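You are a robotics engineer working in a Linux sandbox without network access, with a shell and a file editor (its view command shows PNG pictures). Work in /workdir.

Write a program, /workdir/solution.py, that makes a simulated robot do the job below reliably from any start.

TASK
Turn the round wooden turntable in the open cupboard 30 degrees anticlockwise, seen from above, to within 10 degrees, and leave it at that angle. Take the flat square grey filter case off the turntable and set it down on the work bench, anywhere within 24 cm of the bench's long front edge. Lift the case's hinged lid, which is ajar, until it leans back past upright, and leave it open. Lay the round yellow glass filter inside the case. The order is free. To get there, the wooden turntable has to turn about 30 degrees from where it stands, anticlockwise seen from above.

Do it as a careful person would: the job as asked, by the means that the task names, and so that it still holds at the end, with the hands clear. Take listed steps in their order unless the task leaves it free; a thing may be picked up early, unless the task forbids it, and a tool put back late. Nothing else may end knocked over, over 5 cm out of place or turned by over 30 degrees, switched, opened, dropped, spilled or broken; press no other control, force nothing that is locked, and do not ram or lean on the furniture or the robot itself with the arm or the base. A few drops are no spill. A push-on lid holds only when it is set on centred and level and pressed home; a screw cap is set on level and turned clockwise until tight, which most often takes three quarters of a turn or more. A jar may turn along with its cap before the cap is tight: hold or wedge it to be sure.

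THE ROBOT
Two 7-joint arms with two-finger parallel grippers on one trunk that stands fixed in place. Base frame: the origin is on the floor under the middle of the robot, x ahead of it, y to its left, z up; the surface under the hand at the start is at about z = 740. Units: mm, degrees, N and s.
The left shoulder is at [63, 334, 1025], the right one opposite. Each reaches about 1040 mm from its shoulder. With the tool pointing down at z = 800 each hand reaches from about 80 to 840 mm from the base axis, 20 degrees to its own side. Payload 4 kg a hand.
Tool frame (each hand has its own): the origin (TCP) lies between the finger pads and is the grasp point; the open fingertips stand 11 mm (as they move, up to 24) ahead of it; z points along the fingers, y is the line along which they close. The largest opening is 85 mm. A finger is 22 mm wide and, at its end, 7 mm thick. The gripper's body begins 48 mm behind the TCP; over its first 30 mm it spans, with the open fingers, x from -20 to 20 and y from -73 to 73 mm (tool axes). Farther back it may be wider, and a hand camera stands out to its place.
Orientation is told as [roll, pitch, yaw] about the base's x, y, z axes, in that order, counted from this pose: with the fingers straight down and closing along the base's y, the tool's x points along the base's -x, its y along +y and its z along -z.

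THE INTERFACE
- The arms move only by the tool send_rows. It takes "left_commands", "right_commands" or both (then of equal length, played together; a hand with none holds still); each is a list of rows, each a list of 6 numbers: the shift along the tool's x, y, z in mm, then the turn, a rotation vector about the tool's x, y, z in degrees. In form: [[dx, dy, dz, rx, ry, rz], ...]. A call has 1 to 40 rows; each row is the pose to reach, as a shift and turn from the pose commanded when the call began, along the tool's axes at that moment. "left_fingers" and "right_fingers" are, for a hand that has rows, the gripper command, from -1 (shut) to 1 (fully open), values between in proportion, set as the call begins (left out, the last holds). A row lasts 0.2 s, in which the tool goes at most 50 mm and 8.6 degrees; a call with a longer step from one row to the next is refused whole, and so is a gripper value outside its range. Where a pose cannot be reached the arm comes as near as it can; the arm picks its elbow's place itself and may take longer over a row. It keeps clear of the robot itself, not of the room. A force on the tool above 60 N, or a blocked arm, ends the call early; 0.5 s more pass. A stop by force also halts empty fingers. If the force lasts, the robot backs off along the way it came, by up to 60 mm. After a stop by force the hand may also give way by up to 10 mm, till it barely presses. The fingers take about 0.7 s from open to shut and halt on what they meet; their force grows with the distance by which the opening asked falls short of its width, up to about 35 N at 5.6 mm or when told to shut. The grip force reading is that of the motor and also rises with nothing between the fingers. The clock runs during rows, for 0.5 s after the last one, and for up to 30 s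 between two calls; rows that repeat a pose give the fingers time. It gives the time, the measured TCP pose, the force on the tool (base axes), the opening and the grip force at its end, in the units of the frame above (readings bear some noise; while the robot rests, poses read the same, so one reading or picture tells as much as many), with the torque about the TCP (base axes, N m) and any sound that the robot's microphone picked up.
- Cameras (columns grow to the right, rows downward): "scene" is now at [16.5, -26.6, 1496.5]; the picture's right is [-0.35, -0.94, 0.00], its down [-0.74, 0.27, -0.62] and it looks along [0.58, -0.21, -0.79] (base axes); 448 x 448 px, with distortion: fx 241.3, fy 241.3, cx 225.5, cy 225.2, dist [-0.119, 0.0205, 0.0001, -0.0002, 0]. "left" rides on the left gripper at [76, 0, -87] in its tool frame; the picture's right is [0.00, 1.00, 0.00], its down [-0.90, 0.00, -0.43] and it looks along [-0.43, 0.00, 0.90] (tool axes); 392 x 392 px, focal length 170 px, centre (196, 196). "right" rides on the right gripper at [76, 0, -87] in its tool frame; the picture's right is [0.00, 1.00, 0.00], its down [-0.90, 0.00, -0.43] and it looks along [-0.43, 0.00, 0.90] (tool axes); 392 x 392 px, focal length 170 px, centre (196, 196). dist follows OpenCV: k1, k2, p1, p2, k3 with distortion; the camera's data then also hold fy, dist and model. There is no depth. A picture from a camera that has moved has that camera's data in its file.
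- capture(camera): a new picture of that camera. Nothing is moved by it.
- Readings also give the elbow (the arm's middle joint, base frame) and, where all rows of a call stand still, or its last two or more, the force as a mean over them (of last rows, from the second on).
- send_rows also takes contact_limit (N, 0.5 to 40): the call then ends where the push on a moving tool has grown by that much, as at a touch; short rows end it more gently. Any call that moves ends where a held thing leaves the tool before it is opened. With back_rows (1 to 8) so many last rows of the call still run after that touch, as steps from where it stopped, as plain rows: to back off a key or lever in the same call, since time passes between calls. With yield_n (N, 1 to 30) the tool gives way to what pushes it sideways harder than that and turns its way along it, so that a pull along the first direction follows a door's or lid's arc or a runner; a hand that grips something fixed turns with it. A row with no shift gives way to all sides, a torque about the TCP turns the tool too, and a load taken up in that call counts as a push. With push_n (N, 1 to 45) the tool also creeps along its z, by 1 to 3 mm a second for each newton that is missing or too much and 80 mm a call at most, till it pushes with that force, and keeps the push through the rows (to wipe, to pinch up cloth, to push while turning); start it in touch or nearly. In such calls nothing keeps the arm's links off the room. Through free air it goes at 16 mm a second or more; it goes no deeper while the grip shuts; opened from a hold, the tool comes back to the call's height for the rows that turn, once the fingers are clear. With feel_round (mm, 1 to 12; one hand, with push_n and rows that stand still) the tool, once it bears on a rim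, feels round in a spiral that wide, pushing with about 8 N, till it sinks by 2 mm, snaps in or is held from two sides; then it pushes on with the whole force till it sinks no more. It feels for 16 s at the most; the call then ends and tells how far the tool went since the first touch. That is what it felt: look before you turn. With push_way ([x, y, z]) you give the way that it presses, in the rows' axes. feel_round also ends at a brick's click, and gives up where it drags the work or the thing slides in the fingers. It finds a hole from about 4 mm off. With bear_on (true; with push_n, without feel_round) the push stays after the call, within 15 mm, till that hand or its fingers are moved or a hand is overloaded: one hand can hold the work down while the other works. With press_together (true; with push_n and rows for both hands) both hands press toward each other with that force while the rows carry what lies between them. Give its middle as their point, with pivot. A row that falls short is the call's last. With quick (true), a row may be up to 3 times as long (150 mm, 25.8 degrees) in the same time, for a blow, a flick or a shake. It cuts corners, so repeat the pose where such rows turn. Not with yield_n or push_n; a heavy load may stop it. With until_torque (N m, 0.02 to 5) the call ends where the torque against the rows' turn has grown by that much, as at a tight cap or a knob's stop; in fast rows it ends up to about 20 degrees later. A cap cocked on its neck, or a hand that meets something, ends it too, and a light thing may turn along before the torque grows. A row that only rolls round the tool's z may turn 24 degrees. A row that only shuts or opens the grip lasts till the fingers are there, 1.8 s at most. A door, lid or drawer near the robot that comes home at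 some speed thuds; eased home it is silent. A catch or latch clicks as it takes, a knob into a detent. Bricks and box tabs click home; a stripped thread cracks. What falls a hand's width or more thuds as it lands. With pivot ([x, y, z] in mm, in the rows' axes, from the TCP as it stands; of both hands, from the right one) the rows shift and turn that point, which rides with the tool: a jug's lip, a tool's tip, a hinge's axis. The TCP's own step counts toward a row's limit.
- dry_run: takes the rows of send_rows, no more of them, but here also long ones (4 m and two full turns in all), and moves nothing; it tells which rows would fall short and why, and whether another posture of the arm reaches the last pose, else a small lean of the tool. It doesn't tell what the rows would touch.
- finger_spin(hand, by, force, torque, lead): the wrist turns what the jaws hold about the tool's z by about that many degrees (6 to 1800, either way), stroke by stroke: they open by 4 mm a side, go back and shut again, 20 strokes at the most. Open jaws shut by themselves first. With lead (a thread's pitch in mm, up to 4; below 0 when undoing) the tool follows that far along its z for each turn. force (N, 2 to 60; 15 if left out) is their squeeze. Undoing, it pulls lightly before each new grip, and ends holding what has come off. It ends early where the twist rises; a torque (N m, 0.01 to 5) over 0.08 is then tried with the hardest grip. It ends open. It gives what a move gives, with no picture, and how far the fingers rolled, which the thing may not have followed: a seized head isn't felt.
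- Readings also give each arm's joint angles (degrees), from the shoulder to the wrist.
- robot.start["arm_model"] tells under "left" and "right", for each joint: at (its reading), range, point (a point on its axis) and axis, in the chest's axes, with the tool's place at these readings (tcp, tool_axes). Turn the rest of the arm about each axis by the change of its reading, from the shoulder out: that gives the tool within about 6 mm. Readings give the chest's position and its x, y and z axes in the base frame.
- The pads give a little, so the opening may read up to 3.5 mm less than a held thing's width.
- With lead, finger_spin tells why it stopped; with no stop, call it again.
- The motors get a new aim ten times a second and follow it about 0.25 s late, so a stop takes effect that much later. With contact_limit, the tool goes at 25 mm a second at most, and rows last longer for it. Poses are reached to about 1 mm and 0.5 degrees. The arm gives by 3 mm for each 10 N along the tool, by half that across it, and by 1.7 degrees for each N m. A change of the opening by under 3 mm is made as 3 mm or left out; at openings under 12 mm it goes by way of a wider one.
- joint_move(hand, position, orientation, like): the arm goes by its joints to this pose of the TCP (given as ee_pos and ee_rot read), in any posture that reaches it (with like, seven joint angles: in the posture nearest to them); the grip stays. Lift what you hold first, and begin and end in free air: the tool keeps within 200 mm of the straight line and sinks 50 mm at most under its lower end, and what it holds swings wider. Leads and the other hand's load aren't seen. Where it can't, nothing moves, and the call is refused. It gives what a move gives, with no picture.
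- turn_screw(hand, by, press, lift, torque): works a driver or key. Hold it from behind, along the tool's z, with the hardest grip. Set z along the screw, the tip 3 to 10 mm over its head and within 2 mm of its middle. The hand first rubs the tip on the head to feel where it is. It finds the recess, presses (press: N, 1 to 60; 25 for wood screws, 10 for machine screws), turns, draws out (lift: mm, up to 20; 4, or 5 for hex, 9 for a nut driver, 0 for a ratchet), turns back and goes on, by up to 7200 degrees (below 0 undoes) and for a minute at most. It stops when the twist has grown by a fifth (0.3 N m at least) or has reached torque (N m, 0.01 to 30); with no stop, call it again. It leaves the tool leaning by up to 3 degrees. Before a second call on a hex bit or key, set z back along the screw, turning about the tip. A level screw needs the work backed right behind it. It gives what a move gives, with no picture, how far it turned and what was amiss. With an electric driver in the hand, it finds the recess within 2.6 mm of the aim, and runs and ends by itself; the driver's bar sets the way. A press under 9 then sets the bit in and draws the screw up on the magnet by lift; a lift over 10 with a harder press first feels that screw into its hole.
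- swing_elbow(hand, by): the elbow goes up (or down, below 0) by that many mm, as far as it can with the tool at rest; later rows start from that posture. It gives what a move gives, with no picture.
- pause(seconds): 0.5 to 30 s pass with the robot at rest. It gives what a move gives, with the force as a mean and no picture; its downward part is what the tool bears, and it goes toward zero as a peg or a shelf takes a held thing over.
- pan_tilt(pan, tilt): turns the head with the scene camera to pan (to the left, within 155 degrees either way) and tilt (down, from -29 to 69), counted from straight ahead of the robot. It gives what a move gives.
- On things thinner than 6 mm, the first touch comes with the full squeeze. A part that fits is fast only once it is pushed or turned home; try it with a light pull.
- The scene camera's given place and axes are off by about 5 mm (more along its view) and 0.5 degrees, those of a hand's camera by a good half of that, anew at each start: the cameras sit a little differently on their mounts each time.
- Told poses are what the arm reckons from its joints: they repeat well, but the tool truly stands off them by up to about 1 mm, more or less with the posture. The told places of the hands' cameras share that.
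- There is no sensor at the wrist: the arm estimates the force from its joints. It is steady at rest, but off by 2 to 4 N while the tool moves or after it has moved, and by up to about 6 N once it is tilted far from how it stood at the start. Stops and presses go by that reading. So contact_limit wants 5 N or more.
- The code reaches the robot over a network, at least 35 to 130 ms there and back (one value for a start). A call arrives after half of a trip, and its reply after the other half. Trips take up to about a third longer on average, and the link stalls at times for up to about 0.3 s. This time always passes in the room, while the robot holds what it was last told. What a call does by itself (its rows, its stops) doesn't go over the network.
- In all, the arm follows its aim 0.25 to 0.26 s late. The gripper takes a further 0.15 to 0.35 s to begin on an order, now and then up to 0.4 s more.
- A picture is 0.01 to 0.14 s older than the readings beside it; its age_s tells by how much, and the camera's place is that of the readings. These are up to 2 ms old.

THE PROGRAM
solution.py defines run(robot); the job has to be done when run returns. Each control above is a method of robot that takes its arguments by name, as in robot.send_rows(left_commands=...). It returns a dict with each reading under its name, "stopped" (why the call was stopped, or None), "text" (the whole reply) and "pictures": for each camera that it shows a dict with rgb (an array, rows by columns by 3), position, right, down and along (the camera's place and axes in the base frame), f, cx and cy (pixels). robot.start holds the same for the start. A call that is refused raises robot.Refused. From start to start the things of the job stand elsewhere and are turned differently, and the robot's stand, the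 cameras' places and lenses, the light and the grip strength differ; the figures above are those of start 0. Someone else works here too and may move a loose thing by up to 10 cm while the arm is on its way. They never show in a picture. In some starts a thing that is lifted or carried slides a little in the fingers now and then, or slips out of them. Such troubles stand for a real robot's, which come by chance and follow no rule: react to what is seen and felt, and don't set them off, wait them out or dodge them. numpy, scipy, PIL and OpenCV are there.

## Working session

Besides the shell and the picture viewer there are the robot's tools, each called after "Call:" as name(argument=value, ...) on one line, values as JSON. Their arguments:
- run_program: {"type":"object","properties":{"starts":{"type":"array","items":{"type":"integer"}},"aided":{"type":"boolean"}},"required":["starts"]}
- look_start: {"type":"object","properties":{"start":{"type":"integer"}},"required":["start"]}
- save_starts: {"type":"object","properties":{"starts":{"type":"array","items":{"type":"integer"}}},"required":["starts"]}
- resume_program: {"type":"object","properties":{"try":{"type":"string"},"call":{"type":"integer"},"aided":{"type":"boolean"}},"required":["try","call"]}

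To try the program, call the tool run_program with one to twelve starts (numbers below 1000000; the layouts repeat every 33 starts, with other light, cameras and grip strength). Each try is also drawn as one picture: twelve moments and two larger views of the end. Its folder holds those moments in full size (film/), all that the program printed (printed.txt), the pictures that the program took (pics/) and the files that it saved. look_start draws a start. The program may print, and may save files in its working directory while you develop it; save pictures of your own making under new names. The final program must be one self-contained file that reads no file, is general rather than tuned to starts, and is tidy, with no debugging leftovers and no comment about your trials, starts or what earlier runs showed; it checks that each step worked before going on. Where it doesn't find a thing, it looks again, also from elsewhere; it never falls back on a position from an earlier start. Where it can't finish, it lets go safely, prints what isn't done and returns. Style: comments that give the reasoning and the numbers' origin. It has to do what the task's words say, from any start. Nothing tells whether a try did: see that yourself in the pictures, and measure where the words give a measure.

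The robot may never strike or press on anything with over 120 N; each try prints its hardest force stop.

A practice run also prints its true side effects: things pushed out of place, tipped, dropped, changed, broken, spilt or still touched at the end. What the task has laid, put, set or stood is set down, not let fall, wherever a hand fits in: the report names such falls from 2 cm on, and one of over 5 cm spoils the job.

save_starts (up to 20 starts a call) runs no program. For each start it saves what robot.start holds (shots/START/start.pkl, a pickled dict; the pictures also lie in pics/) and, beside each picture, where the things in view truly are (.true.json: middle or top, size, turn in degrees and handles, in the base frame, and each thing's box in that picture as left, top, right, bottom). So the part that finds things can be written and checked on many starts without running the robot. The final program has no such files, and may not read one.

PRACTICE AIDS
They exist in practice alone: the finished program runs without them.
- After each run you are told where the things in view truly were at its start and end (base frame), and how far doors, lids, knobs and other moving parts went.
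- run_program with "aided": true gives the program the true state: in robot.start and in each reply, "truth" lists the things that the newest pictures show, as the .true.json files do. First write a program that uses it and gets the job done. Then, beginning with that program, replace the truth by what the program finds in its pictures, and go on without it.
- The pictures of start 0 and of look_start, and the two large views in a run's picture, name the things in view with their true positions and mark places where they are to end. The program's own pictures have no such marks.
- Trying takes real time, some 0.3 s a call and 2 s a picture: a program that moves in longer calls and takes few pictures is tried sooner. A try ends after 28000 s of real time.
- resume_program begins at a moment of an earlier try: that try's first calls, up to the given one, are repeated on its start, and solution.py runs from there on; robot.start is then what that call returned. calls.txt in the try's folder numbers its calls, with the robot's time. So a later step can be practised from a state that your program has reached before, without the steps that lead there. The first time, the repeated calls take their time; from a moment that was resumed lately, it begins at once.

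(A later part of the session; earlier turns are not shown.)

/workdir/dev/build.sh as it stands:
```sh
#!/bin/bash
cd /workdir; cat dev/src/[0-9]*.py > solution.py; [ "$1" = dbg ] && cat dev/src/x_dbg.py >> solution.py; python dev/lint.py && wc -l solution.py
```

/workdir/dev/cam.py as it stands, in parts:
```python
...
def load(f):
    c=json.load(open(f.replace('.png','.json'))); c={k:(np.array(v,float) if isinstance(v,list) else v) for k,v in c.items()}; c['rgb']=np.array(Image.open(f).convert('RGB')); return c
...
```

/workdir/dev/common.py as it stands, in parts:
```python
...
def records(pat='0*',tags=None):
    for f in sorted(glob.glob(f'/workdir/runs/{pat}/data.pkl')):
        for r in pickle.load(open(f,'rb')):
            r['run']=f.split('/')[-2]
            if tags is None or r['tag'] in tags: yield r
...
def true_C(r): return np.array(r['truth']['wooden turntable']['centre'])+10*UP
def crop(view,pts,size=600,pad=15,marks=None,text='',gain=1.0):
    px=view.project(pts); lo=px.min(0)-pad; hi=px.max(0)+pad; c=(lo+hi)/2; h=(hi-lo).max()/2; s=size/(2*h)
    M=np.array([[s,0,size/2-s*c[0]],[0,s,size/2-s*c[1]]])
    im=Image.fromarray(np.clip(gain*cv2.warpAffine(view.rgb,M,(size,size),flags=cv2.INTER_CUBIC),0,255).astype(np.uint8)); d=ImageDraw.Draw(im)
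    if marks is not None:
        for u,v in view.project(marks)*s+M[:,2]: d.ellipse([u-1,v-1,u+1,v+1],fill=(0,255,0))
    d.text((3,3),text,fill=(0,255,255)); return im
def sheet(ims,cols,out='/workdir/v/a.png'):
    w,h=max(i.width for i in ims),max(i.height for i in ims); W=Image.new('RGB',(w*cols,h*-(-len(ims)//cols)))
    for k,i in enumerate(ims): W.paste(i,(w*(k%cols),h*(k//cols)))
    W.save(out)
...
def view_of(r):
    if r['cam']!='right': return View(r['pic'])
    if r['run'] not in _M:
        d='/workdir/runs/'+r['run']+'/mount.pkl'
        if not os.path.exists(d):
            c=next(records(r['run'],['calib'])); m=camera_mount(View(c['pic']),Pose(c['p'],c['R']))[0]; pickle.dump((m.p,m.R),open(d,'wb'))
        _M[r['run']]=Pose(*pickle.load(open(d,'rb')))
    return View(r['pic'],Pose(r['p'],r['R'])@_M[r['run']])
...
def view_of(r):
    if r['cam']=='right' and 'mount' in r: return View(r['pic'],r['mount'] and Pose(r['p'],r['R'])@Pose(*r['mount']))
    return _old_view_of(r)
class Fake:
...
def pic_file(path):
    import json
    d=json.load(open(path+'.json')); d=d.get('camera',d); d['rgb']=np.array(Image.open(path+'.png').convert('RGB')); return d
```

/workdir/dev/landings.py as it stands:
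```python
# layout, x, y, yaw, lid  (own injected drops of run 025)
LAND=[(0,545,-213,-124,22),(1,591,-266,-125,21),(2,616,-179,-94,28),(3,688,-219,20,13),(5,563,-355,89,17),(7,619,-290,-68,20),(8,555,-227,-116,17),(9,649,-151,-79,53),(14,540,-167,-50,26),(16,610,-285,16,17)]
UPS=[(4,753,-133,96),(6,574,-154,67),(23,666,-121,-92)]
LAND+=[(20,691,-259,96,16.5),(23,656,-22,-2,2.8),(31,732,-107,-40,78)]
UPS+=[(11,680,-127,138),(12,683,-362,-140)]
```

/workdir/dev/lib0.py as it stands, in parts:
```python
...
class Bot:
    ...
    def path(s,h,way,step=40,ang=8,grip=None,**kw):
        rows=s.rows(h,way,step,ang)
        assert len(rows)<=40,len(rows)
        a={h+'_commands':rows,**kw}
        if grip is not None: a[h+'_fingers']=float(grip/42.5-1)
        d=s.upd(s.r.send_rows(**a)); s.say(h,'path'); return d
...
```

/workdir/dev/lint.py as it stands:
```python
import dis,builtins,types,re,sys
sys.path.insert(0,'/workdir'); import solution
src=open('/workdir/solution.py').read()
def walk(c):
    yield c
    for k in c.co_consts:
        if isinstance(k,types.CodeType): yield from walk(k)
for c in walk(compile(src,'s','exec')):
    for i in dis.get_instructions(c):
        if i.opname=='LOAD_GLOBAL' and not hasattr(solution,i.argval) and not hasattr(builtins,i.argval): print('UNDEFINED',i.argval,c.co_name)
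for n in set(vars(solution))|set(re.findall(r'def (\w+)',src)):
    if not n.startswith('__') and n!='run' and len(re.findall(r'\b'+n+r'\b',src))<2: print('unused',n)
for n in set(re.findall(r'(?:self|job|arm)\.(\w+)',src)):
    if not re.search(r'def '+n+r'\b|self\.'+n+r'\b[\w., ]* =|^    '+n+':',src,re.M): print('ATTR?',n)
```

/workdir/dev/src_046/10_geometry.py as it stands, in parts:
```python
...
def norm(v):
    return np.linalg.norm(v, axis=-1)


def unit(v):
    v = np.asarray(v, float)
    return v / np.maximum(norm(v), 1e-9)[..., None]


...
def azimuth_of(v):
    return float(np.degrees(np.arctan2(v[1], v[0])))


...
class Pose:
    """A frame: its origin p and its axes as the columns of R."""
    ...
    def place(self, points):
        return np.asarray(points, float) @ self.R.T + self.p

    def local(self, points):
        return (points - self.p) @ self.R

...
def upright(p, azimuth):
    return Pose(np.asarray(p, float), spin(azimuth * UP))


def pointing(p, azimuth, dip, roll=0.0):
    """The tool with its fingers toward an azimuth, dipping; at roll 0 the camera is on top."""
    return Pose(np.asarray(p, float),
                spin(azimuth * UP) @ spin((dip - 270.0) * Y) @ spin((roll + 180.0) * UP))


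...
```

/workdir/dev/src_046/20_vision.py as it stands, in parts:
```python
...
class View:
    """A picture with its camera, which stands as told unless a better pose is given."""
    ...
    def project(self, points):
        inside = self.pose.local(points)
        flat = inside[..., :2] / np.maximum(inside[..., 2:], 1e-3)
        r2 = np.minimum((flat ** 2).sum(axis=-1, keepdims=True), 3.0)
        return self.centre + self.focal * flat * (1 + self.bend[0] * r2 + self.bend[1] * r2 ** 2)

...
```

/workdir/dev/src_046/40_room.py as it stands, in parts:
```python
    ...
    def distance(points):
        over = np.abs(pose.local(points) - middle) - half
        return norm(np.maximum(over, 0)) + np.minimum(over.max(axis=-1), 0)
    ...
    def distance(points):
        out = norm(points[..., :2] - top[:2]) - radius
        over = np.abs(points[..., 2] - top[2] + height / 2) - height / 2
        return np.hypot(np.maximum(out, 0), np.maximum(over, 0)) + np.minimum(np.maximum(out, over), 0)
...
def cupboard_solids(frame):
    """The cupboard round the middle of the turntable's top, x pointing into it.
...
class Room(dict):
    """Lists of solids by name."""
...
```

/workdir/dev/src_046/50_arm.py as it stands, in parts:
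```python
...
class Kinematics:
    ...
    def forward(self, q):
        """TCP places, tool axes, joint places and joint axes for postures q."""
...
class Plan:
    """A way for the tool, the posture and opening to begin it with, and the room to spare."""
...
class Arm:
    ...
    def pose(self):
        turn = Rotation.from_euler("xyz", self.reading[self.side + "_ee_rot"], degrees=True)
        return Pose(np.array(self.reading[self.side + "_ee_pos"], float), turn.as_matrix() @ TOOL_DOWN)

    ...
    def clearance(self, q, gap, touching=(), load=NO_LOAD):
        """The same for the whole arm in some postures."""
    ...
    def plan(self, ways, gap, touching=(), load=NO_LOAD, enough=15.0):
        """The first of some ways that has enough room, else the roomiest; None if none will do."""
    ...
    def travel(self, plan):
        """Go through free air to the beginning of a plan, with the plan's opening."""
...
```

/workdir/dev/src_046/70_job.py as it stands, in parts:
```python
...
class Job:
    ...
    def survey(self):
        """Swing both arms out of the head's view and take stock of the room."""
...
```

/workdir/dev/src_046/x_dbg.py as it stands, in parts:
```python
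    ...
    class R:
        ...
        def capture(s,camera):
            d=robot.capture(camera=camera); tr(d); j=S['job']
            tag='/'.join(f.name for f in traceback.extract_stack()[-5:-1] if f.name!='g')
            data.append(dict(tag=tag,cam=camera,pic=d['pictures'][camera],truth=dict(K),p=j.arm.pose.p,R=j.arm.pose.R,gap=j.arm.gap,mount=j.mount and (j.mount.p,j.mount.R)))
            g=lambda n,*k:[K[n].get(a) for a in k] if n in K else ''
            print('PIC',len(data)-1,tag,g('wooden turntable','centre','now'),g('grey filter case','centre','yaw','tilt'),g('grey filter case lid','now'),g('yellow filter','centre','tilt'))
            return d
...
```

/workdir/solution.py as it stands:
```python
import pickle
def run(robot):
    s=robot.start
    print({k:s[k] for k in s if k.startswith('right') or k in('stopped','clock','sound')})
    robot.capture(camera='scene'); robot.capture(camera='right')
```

```bash
cd /workdir && dev/build.sh >/dev/null && ls runs/054_start213 runs/054_start213/pics runs/054_start213/film && cat dev/common.py && cat dev/ed.py && cat > dev/k1.py <<'E'
import sys,pickle; sys.path.insert(0,'/workdir')
from solution import *
np.set_printoptions(precision=1,suppress=True,linewidth=200)
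class Rb: pass
r=Rb(); r.start=pickle.load(open('shots/15/start.pkl','rb'))
top=np.array([910,-190,983.])
room=Room(cupboard=cupboard_solids(upright(top,0)))
a=Arm(r,'right',room)
door=upright(top,0)@upright([-125,-155,0],218)
print('latch',door.local(np.array([540,-545,1172.])),'door',door.local(np.array([646,-455,990.])))
for q in ([-66.6, 48.9, -68.7, 104.3, -160.5, -65.1, 8.4],[-59.9, 50.1, -66.3, 103.4, -159.9, -67.2, 5.7],[-54.9, 44.8, -67.7, 107.2, -162.9, -67.1, -1.1]):
    q=np.array([q]); p,R,j,ax=a.kinematics.forward(q)
    print(p,a.clearance(q,85)); print(' joints',j[0,3:].round().tolist()); print(' in door',door.local(j[0,4:]).round().tolist(),'axis6',(ax[0,5]@door.R).round(2))
    c=HAND_BALLS[:,:3]@R[0].T+p; print(' balls',room.distance(c)-HAND_BALLS[:,3])
    print(' j6 to latch',norm(j[0,5]-[540,-545,1172.]))
E
python dev/k1.py; python - <<'E'
import json,glob
for f in glob.glob('/workdir/shots/14/pics/*scene.true.json')+glob.glob('/workdir/shots/14/pics/*right.true.json'):
    d=json.load(open(f))
    for t in (d if isinstance(d,list) else d.get('things',d)):
        if 'latch' in t['name'] or 'right cupboard' in t['name']: print(t)
E
```

```text
runs/054_start213:
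calls.txt
film
film.png
pics
printed.txt
solution.py

runs/054_start213/film:
00_159s.png
01_159s.png
02_159s.png
03_163s.png
04_163s.png
05_163s.png
06_163s.png
07_163s.png
08_163s.png
09_163s.png
10_163s.png
11_163s.png

runs/054_start213/pics:
094_scene.json
094_scene.png
095_right.json
095_right.png
import time,pickle,glob,sys,os
for _f in sorted(glob.glob('/workdir/dev/src/[0-9]*.py')): exec(compile(open(_f).read(),_f,'exec'))
from PIL import Image,ImageDraw
np.set_printoptions(precision=2,suppress=True,linewidth=200)
def records(pat='0*',tags=None):
    for f in sorted(glob.glob(f'/workdir/runs/{pat}/data.pkl')):
        for r in pickle.load(open(f,'rb')):
            r['run']=f.split('/')[-2]
            if tags is None or r['tag'] in tags: yield r
def true_case(r):
    K=r['truth']; return Case(upright(np.array(K['grey filter case_top']['top'])-3*UP,K['grey filter case']['yaw']-90),K['grey filter case lid']['now'])
def true_C(r): return np.array(r['truth']['wooden turntable']['centre'])+10*UP
def crop(view,pts,size=600,pad=15,marks=None,text='',gain=1.0):
    px=view.project(pts); lo=px.min(0)-pad; hi=px.max(0)+pad; c=(lo+hi)/2; h=(hi-lo).max()/2; s=size/(2*h)
    M=np.array([[s,0,size/2-s*c[0]],[0,s,size/2-s*c[1]]])
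    im=Image.fromarray(np.clip(gain*cv2.warpAffine(view.rgb,M,(size,size),flags=cv2.INTER_CUBIC),0,255).astype(np.uint8)); d=ImageDraw.Draw(im)
    if marks is not None:
        for u,v in view.project(marks)*s+M[:,2]: d.ellipse([u-1,v-1,u+1,v+1],fill=(0,255,0))
    d.text((3,3),text,fill=(0,255,255)); return im
def sheet(ims,cols,out='/workdir/v/a.png'):
    w,h=max(i.width for i in ims),max(i.height for i in ims); W=Image.new('RGB',(w*cols,h*-(-len(ims)//cols)))
    for k,i in enumerate(ims): W.paste(i,(w*(k%cols),h*(k//cols)))
    W.save(out)
_M={}
def view_of(r):
    if r['cam']!='right': return View(r['pic'])
    if r['run'] not in _M:
        d='/workdir/runs/'+r['run']+'/mount.pkl'
        if not os.path.exists(d):
            c=next(records(r['run'],['calib'])); m=camera_mount(View(c['pic']),Pose(c['p'],c['R']))[0]; pickle.dump((m.p,m.R),open(d,'wb'))
        _M[r['run']]=Pose(*pickle.load(open(d,'rb')))
    return View(r['pic'],Pose(r['p'],r['R'])@_M[r['run']])
_old_view_of=view_of
def view_of(r):
    if r['cam']=='right' and 'mount' in r: return View(r['pic'],r['mount'] and Pose(r['p'],r['R'])@Pose(*r['mount']))
    return _old_view_of(r)
class Fake:
    def __init__(s,n): s.start=pickle.load(open(f'/workdir/shots/{n}/start.pkl','rb'))
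def offline_job(n):
    import json
    j=Job(Fake(n)); T={t['name']+('_top' if 'top' in t else ''):t for t in json.load(open(f'/workdir/shots/{n}/pics/000_scene.true.json'))['things']}
    r=dict(truth=T); top=true_C(r); j.note_table(top); j.edge=top[0]-720; j.case=true_case(r)
    F=np.array(T['yellow filter']['centre']); F[2]=740; j.note_filter(F)
    views=[View(j.robot.start['pictures'][s]) for s in ('left','right')]
    j.room['clutter']=[clutter_solid(views,np.array([j.edge+15,-500,744]),np.array([top[0]-160,450,890]),F)]
    return j
def explain(j,plan,touching=(),load=NO_LOAD):
    kin=j.arm.kinematics; q=plan.posture[None]
    for pose in [plan.way[0]]+subdivided(plan.way,40,15):
        q,miss,ag=kin.toward(q,pose,5); balls=np.r_[HAND_BALLS]
        d={n:j.room.distance(pose.place(balls[:,:3]),[n])-balls[:,3] for n in j.room}; n=min(d,key=lambda n:d[n].min())
        print(pose.p.round(),q[0].round(),'ag',ag.round(3),'clear',j.arm.clearance(q,plan.gap,touching,load).round(),n,d[n].argmin(),d[n].min().round())
def pic_file(path):
    import json
    d=json.load(open(path+'.json')); d=d.get('camera',d); d['rgb']=np.array(Image.open(path+'.png').convert('RGB')); return d
def sub(f,*pairs):
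    s=open('/workdir/dev/src/'+f).read()
    for a,b in pairs:
        assert s.count(a)==1,(f,a,s.count(a))
        s=s.replace(a,b)
    open('/workdir/dev/src/'+f,'w').write(s)
def cut(f,a,b,new):
    s=open('/workdir/dev/src/'+f).read(); i=s.index(a); j=s.index(b,i+1) if b else len(s)
    open('/workdir/dev/src/'+f,'w').write(s[:i]+new+s[j:])
latch [316.2   6.8 189. ] door [177.3   1.1   7. ]
[[ 405.1 -374.6  903.7]] [9.4]
 joints [[176.0, -621.0, 1306.0], [353.0, -551.0, 1221.0], [442.0, -517.0, 1176.0], [422.0, -440.0, 1029.0]]
 in door [[467.0, -104.0, 238.0], [376.0, -75.0, 193.0], [344.0, -148.0, 46.0]] axis6 [ 0.5  0.8 -0.5]
 balls [180.8 106.1 120.4 112.7 162.6 142.5 110.   87.4  67.7  48.1  28.4   9.4]
 j6 to latch 101.81298445957152
[[ 400.  -351.   891.9]] [18.6]
 joints [[212.0, -611.0, 1299.0], [380.0, -526.0, 1210.0], [466.0, -486.0, 1163.0], [430.0, -413.0, 1016.0]]
 in door [[430.0, -106.0, 227.0], [338.0, -86.0, 180.0], [321.0, -165.0, 33.0]] axis6 [ 0.4  0.8 -0.5]
 balls [200.4 125.4 139.  132.8 173.2 154.4 118.9 103.9  82.6  61.2  39.9  18.6]
 j6 to latch 95.39793907658961
[[ 373.  -304.7  911.6]] [74.4]
 joints [[220.0, -575.0, 1328.0], [376.0, -472.0, 1235.0], [456.0, -423.0, 1186.0], [411.0, -359.0, 1037.0]]
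 in door [[400.0, -151.0, 252.0], [307.0, -141.0, 203.0], [303.0, -219.0, 54.0]] axis6 [ 0.3  0.8 -0.5]
 balls [254.6 178.4 192.8 187.4 224.7 208.1 171.7 158.2 137.3 116.3  95.4  74.4]
 j6 to latch 149.12544823778072
{'name': 'cupboard wing latch', 'centre': [540.0, -545.0, 1172.0], 'handles': [[547.0, -558.0, 1172.0]], 'moves': 'turns', 'axis': [-0.62, 0.79, 0.0], 'pivot': [536.0, -544.0, 1172.0], 'now': 90.0, 'shut_open': [0.0, 90.0], 'box': [311, 104, 330, 113]}
{'name': 'cupboard wing latch', 'centre': [540.0, -545.0, 1172.0], 'handles': [[547.0, -558.0, 1172.0]], 'moves': 'turns', 'axis': [-0.62, 0.79, 0.0], 'pivot': [536.0, -544.0, 1172.0], 'now': 90.0, 'shut_open': [0.0, 90.0]}
```

View /workdir/runs/054_start213/film.png

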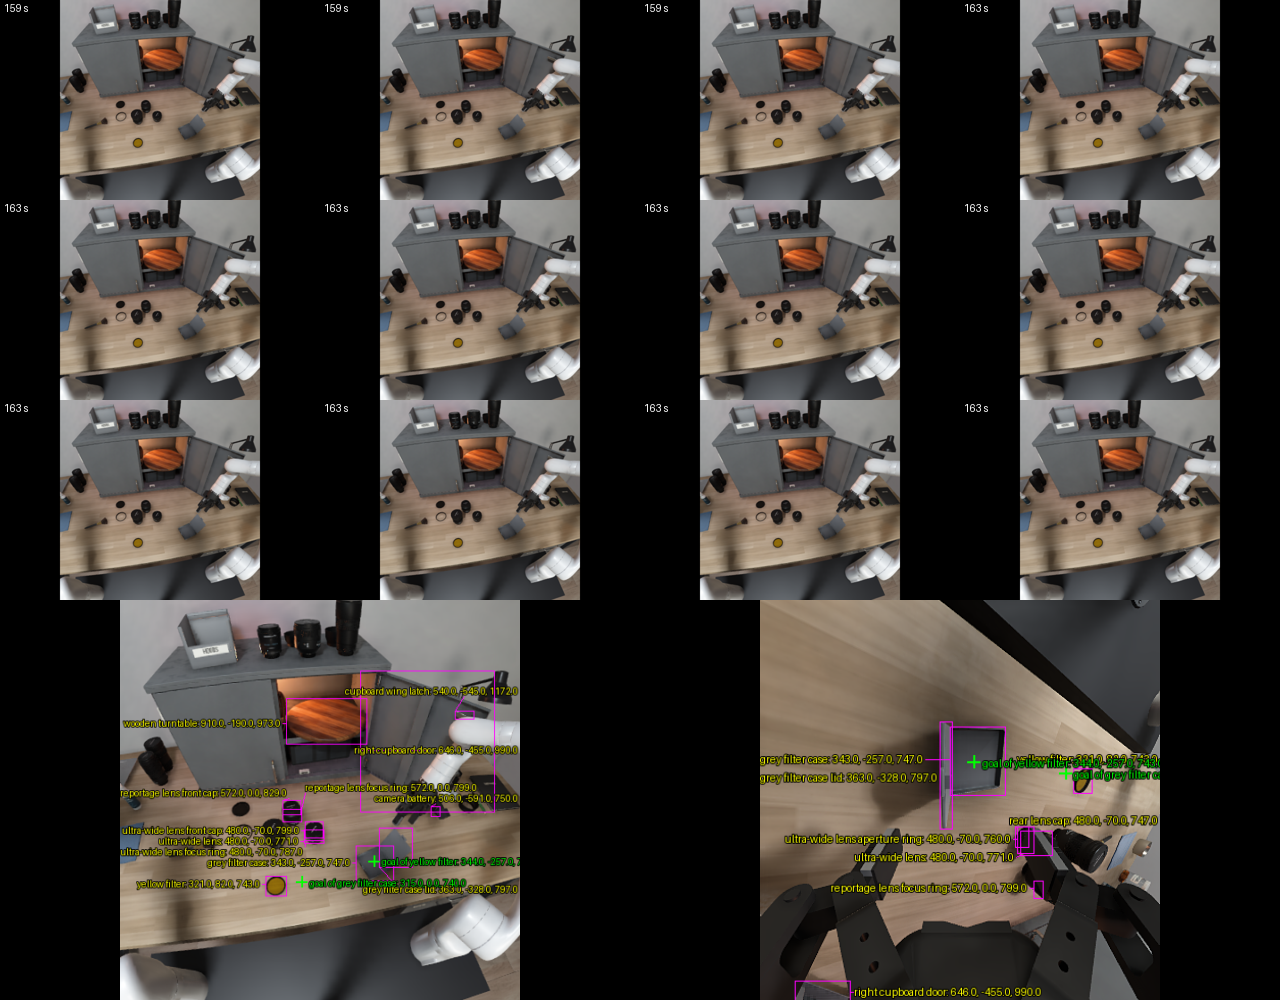

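```bash
cd /workdir && cat > dev/k2.py <<'E'
exec(open('/workdir/dev/common.py').read())
a=Arm(Fake(15),'right',Room())
S={'054':[-59.9, 50.1, -66.3, 103.4, -159.9, -67.2, 5.7],'048':[10.1, 58.9, -29.3, 74.1, -155.7, -94.4, -8.5],'049':[-1.9, 42.6, -41.3, 92.4, -115.4, -69.0, 31.6],'050':[-12.0, 25.3, -50.8, 111.2, -73.5, -42.1, 69.2]}
def ring(v,c,r):
    d=unit(c-v.pose.p); u=unit(np.cross(d,UP)); w=np.cross(d,u); t=np.radians(np.arange(0,360,8))[:,None]
    return c+r*(np.cos(t)*u+np.sin(t)*w)
ims=[]
for n,q in S.items():
    v=View(pic_file(glob.glob(f'runs/{n}_start213/pics/*_scene.png')[0][:-4]))
    p,R,j,ax=a.kinematics.forward(np.array([q])); j=j[0]; ax=ax[0]
    m=[ring(v,j[5],47),ring(v,j[3],52),j[5]+np.arange(-80,81,10)[:,None]*ax[5],j[3]+np.arange(-100,101,10)[:,None]*ax[3]]
    m+=[ring(v,R[0]@b[:3]+p[0],b[3]) for b in HAND_BALLS[-5:]]
    ims.append(crop(v,np.array([j[3],j[5],j[6]]) if n!='054' else np.array([j[4],j[5],j[6]]),600,35,np.concatenate(m),n))
sheet(ims,2)
E
python dev/k2.py
```

```text
(no output)
```

View /workdir/v/a.png

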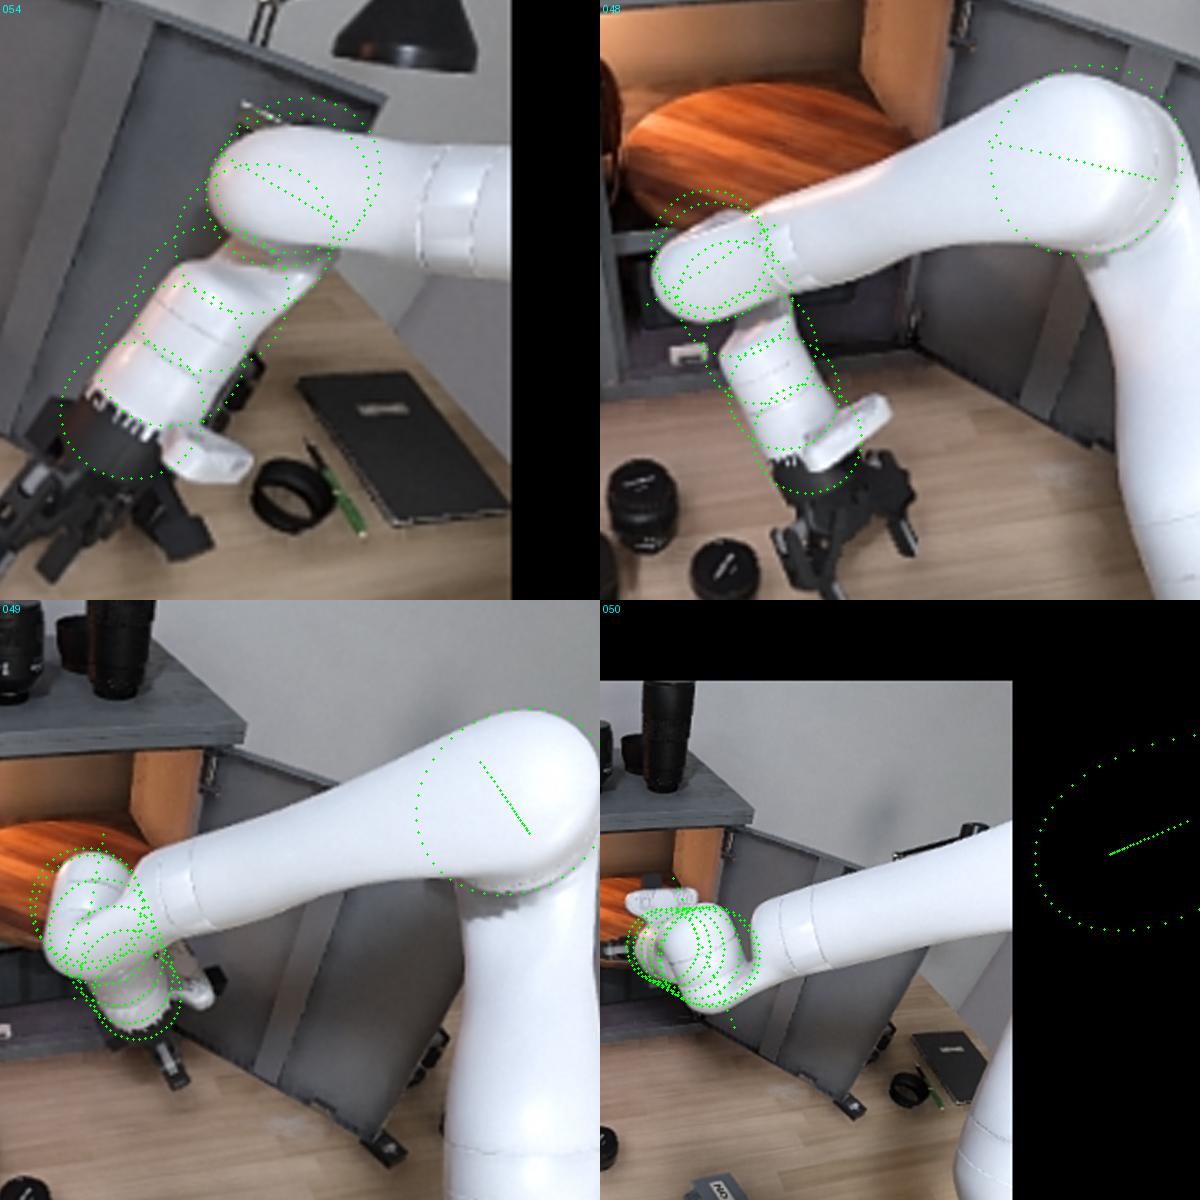

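```bash
cd /workdir && cat > dev/k3.py <<'E'
exec(open('/workdir/dev/common.py').read())
def ring(v,c,r):
    d=unit(c-v.pose.p); u=unit(np.cross(d,UP)); w=np.cross(d,u); t=np.radians(np.arange(0,360,8))[:,None]
    return c+r*(np.cos(t)*u+np.sin(t)*w)
# hand pictures that show the latch large and along the door's plane
best=[]
for r in records('0[234]*'):
    if r['cam']!='right' or 'wooden turntable' not in r['truth']: continue
    door=upright(true_C(r),0)@upright([-125,-155,0],218); L=door.place([316,0,189])
    pos=np.array(r['pic']['position']); d=L-pos; c=unit(d)
    al=c@r['pic']['along']
    if al<0.3 or max(abs(c@r['pic']['right']),abs(c@r['pic']['down']))/al>1.05: continue
    side=np.sqrt(1-(c@door.R[:,1])**2)
    best.append((side/norm(d)/al,r,door))
best.sort(key=lambda b:-b[0]); ims=[]; seen=[]
for s,r,door in best:
    pos=door.local(np.array(r['pic']['position']))
    if any(norm(pos-p)<40 for p in seen): continue
    seen.append(pos); v=view_of(r)
    m=door.place([[316,y,189] for y in range(-40,41,10)]+[[x,0,225] for x in range(250,371,10)])
    ims.append(crop(v,m,400,8,m,f"{r['run']} {pos.round()}",1.4))
    if len(ims)==6: break
sheet(ims,3)
E
python dev/k3.py
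```

```text
(no output)
```

View /workdir/v/a.png

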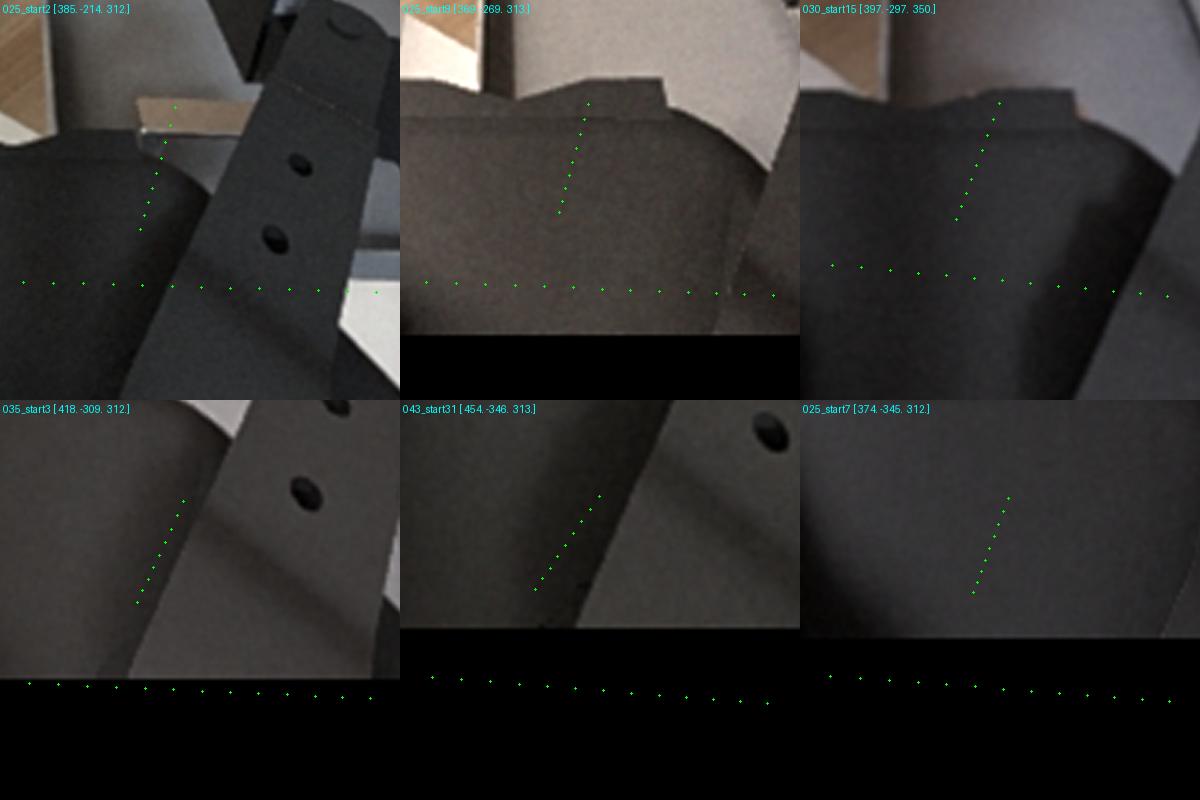

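```bash
cd /workdir && cat > dev/src/x_measure.py <<'E'

def run(robot):
    import pickle
    j=Job(robot); j.survey(); a=j.arm; out=[]
    door=upright(j.top,0)@upright([-125,-155,0],218)
    j.room['extra']=[box(door,(0,-60,-243),(400,60,250))]
    for p,az,dip in (([470,-10,130],38,0),([440,-10,260],38,30),([320,-170,130],-52,0)):
        try:
            a.travel(a.plan([[pointing(door.place(p),az,dip,r)] for r in (0,30,-30)],85,enough=25))
            out.append(('latch',robot.capture(camera='right')['pictures']['right'],None))
        except Trouble as e: print(p,e)
    eye=np.array(robot.start['pictures']['scene']['position']); kin=a.kinematics; rng=np.random.default_rng(0)
    q=rng.uniform([-70,0,-90,40,-170,-90,-60],[40,60,90,120,170,90,60],(40000,7)); p,R,J,ax=kin.forward(q)
    ok=(a.clearance(q,85)>90)&(R[:,2,2]<-0.3)&(p[:,0]>250)&(p[:,1]>-450)
    for k in (5,5,3,3):
        d=unit(J[:,k]-eye); c=np.abs((d*ax[:,k]).sum(1))+0.3*np.abs((d*unit(J[:,k+1]-J[:,k-1])).sum(1))+9*~ok+rng.random(len(q))*0.1
        i=c.argmin()
        try:
            a.travel(Plan([Pose(p[i],R[i])],q[i],85,0))
            robot.pan_tilt(pan=azimuth_of(d[i]),tilt=float(min(np.degrees(np.arcsin(-d[i,2])),68)))
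            out.append((k,robot.capture(camera='scene')['pictures']['scene'],a.posture))
        except Trouble as e: print(k,e)
    pickle.dump(out,open('m.pkl','wb'))
E
dev/build.sh >/dev/null; cat dev/src/x_measure.py >> solution.py
```

```text
(no output)
```

Call:
run_program(starts=[3], aided=true)

```text
start 3: the program ran to its end; ended at 104 s after 47 calls; force stops 0; side effects: none; picture: runs/056_start3/film.png
truly, at the start (base frame, mm): wooden turntable middle [960.0, -190.0, 973.0], turned to -0.0 degrees (shut 0.0, open 360.0); grey filter case middle [884.0, -85.0, 990.0], turned -135.0 degrees; bench front strip top [365.0, 0.0, 740.0], turned -90.0 degrees; grey filter case lid middle [888.0, -88.0, 1020.0], turned to 24.6 degrees (shut 0.0, open 125.0); yellow filter middle [336.0, 115.0, 743.0], turned -27.0 degrees; grey filter case top [885.0, -85.0, 986.0], turned -135.0 degrees; wide-angle lens front cap middle [532.0, 68.0, 841.0], turned -70.0 degrees; wide-angle lens focus ring middle [532.0, 68.0, 804.0], turned to 0.0 degrees (shut 0.0, open 120.0); wide-angle lens middle [532.0, 68.0, 792.0], turned -70.0 degrees
truly, at the end (base frame, mm): wooden turntable middle [960.0, -190.0, 973.0], turned to -0.0 degrees (shut 0.0, open 360.0); grey filter case middle [884.0, -85.0, 990.0], turned -135.0 degrees; bench front strip top [365.0, 0.0, 740.0], turned -90.0 degrees; grey filter case lid middle [888.0, -88.0, 1020.0], turned to 24.6 degrees (shut 0.0, open 125.0); yellow filter middle [336.0, 115.0, 743.0], turned -27.0 degrees; grey filter case top [885.0, -85.0, 986.0], turned -135.0 degrees; portrait lens front cap middle [930.0, -120.0, 1334.0], turned -90.0 degrees; telephoto lens front cap middle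 [930.0, -250.0, 1393.0], turned -90.0 degrees; portrait lens focus ring middle [930.0, -120.0, 1311.0], turned to 0.0 degrees (shut 0.0, open 120.0); telephoto lens focus ring middle [930.0, -250.0, 1332.0], turned to 0.0 degrees (shut 0.0, open 120.0); telephoto lens middle [930.0, -250.0, 1315.0], turned -90.0 degrees; portrait lens middle [930.0, -120.0, 1286.0], turned -90.0 degrees; rear lens cap middle [930.0, -120.0, 1242.0], turned -90.0 degrees; telephoto lens aperture ring middle [930.0, -250.0, 1256.0], turned to 0.0 degrees (shut 0.0, open 51.0); rear lens cap middle [930.0, -250.0, 1242.0], turned -90.0 degrees; macro lens front cap middle [950.0, 0.0, 1325.0], turned -90.0 degrees
truly, parts that move: wooden turntable turns from 0 (shut) to 360 (open) degrees: -0 at the start, -0 to -0 on the way, -0 at the end; grey filter case lid turns from 0 (shut) to 125 (open) degrees: 24.6 at the start, 24.6 to 24.6 on the way, 24.6 at the end; wide-angle lens focus ring turns from 0 (shut) to 120 (open) degrees: 0 at the start, 0 to 0 on the way, 0 at the end; cupboard wing latch turns from 0 (shut) to 90 (open) degrees: 90 at the start, 90 to 90 on the way, 90 at the end; right cupboard door turns from 0 (shut) to 128 (open) degrees: 128 at the start, 128 to 128 on the way, 128 at the end; red card case lid turns from 0 (shut) to 125 (open) degrees: -0 at the start, -0 to -0 on the way, -0 at the end; telephoto lens focus ring turns from 0 (shut) to 120 (open) degrees: 0 at the start, 0 to 0 on the way, 0 at the end; telephoto lens aperture ring turns from 0 (shut) to 51 (open) degrees: 0 at the start, 0 to 0 on the way, 0 at the end
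```

```bash
cd /workdir && dev/build.sh >/dev/null && cat > dev/k4.py <<'E'
exec(open('/workdir/dev/common.py').read())
def ring(v,c,r):
    d=unit(c-v.pose.p); u=unit(np.cross(d,UP)); w=np.cross(d,u); t=np.radians(np.arange(0,360,8))[:,None]
    return c+r*(np.cos(t)*u+np.sin(t)*w)
a=Arm(Fake(3),'right',Room()); door=upright([960,-190,983],0)@upright([-125,-155,0],218); ims=[]
for k,pic,q in pickle.load(open('runs/056_start3/m.pkl','rb')):
    v=View(pic)
    if k=='latch':
        m=door.place([[316,y,189] for y in range(-40,41,10)]+[[370,y,225] for y in (-15,0,60)])
        ims.append(crop(v,m,440,15,m,'latch',1.3))
    else:
        p,R,j,ax=a.kinematics.forward(q[None]); j=j[0]; ax=ax[0]
        m=[ring(v,j[k],47 if k==5 else 52),j[k]+np.arange(-100,101,10)[:,None]*ax[k],ring(v,j[k]+100*ax[k],3)]
        if k==5: m+=[ring(v,R[0]@b[:3]+p[0],b[3]) for b in HAND_BALLS[-2:-1]]+[ring(v,j[3]+.8*(j[5]-j[3]),52)]
        ims.append(crop(v,m[1],440,15,np.concatenate(m),str(k)))
sheet(ims,4)
E
python dev/k4.py
```

```text
(no output)
```

View /workdir/v/a.png

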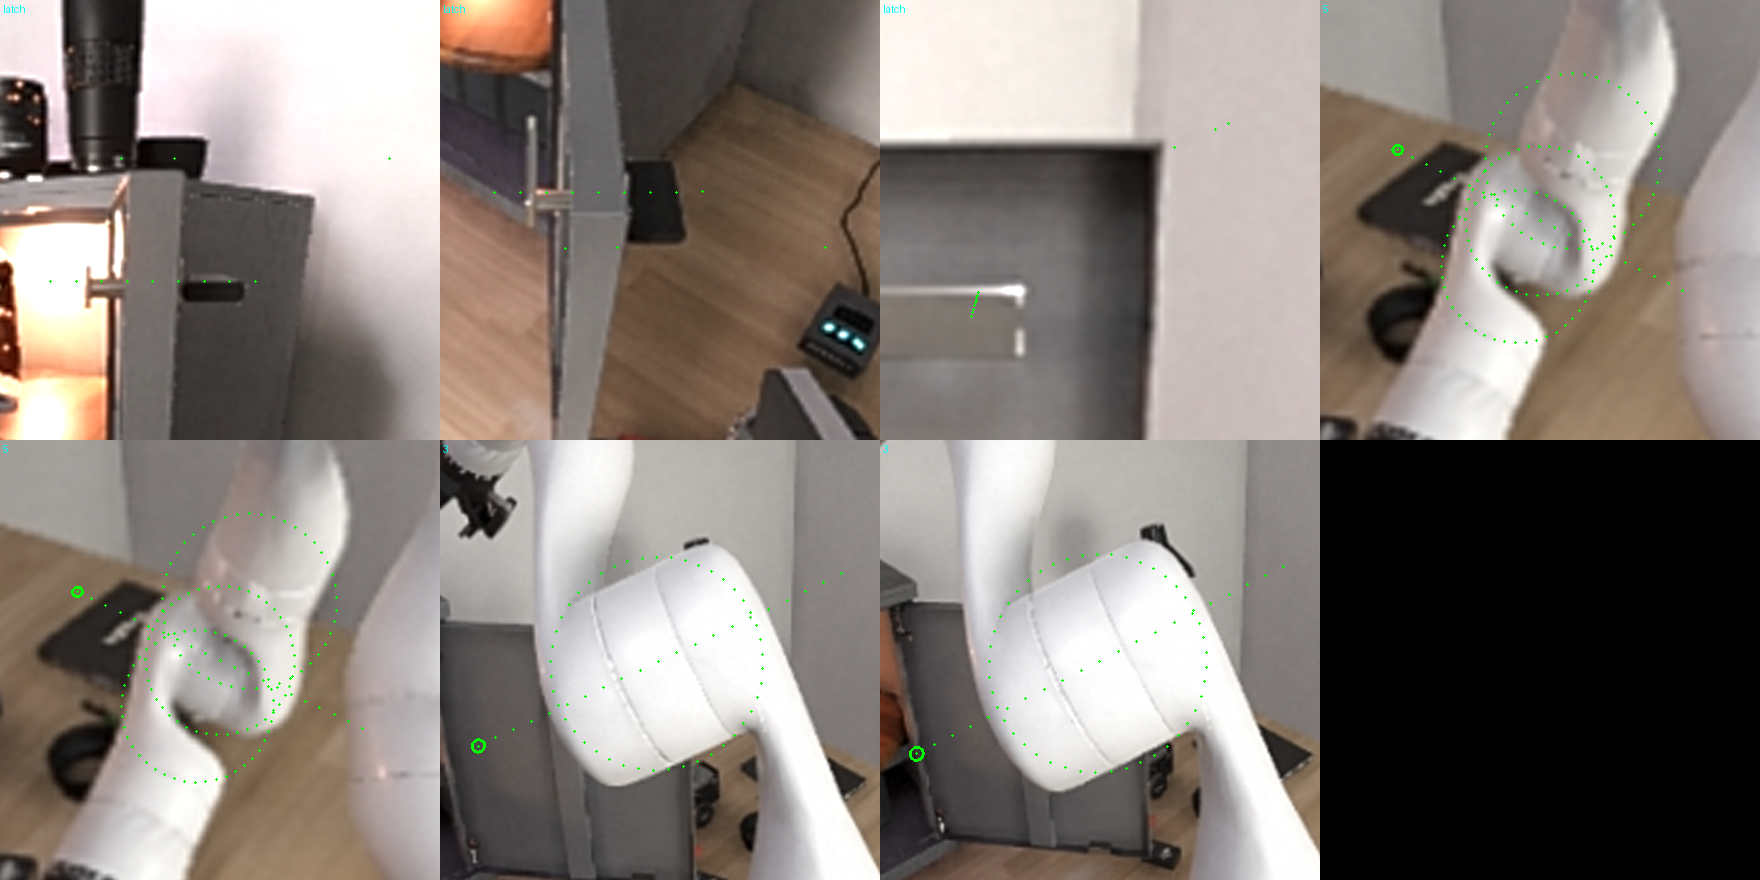

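```bash
cd /workdir && cat > dev/k5.py <<'E'
exec(open('/workdir/dev/common.py').read())
door=upright([960,-190,983],0)@upright([-125,-155,0],218); ims=[]
m=door.place([[370,y,z] for y in (-15,60) for z in range(-243,226,12)]+[[x,-15,z] for z in (-243,225) for x in range(0,371,12)])
D=pickle.load(open('runs/056_start3/m.pkl','rb'))
for k,pic,q in D[:3]+[(0,pic_file(glob.glob('runs/050_start213/pics/*_scene.png')[0][:-4]),0)][:0]:
    v=View(pic); im=Image.fromarray(np.clip(1.2*v.rgb,0,255).astype(np.uint8)).resize((588,588),Image.BICUBIC); d=ImageDraw.Draw(im)
    for u,w in 1.5*v.project(m): d.ellipse([u-1,w-1,u+1,w+1],fill=(0,255,0))
    ims.append(im)
sheet(ims,3)
E
python dev/k5.py; ls -t dev/*.py | head -30 | tr '\n' ' '; echo; cat dev/t_goal.py; echo ----; cat dev/t_land.py; nproc
```

```text
dev/k5.py dev/k4.py dev/k3.py dev/k2.py dev/k1.py dev/final_candidate_2.py dev/v7.py dev/v6.py dev/v2.py dev/v5.py dev/v4.py dev/v3.py dev/v1.py dev/final_candidate_1.py dev/u23.py dev/t_cover.py dev/u22.py dev/u21.py dev/u20.py dev/t_goal.py dev/u19.py dev/u18.py dev/u17.py dev/t_fmap.py dev/u16.py dev/t_land.py dev/landings.py dev/u15.py dev/u14.py dev/mkresume.py 
import os; os.environ['OMP_NUM_THREADS']=os.environ['OPENBLAS_NUM_THREADS']='1'
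exec(open('/workdir/dev/common.py').read())
from multiprocessing import Pool
def one(n):
    j=offline_job(n); j.arm.reading=dict(j.arm.reading); j.arm.reading['right_joint angles']=[-15,27,-56,111,-73,-45,70]
    a=j.handy_angle(); j.case=replace(j.case,pose=j.case.pose.turned(a*UP,j.top))
    taking=j.plan_taking(j.case).way; grasp=j.case.pose.inverse()@taking[3]; load=case_load(j.case,taking[3]); out=[f'layout {n} F {j.filter}']
    for y in (-140,-170,-200,-230,-260,-290,-320):
        place=np.array([j.edge+150,y,740]); row=f'{y} d{j.room.distance(place[None],OBSTACLES)[0]:.0f} r{int(j.can_reach_into(replace(j.case,pose=upright(place,180)),4))}:'
        for f in (60,75,90,105,120,135,150,180,-150,-135,-120,-105,-90,-75):
            goal=replace(j.case,pose=upright(place,f)); down=goal.pose@grasp
            p=j.arm.plan([[down,down.backed(APPROACH)]],WALL_GAP,['bench'],load)
            if not(p and p.spare>10): s='s%d'%(p.spare if p else 0)
            elif not j.can_reach_into(goal,4): s='r'
            elif not j.workable(goal,4): s='o'
            else:
                p=j.arm.plan((taking+c for c in carry_ways(taking[-1]@grasp.inverse(),goal.pose,grasp)),WALL_GAP,['turntable','bench'],load,10)
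                tr,_=next(filter_carries(pointing(j.filter+FILTER_GRIP*UP,0,90),replace(goal,lid=118),CARRY_HEIGHTS))
                s=f'OK{tr[0].p[2]-760:.0f}' if p else 'c'
            row+=f' {f}:{s}'
        out.append(row)
    return '\n'.join(out)
with Pool(2) as p: print('\n'.join(p.map(one,[int(a) for a in sys.argv[1:]],1)))
----
import sys; sys.path.insert(0,'dev')
from common import *
from landings import *
def sweep(j):
    S=[]; j.arm.travel=S.append; j.arm.feel=j.arm.withdraw=lambda *a,**k:None
    j.sweep_case(); return S and (S[0].way[2].p-S[0].way[1].p,S[0].way[1].R[:,2],round(S[0].spare))
for n,c in [(n,lying_case([x,y,740],yaw-90,lid)) for n,x,y,yaw,lid in LAND]+[(n,lying_case([x,y,740],f,None)) for n,x,y,f in UPS]:
    j=offline_job(n); j.note_case(c); t=time.time(); s=sweep(j); j.room.pop('case')
    ap=[(p and round(p.spare)) for w in tab_ways(c) for p in [j.arm.plan([w],TAB_GAP,['bench'])]]
    g,p=j.plan_dragging(c)
    print(n,c.upturned,ap,p and (g.pose.p,round(g.facing),round(p.spare),(p.way[5].p-p.way[3].p).round()),'sweep',s,f'{time.time()-t:.0f}s',flush=True)
2
```

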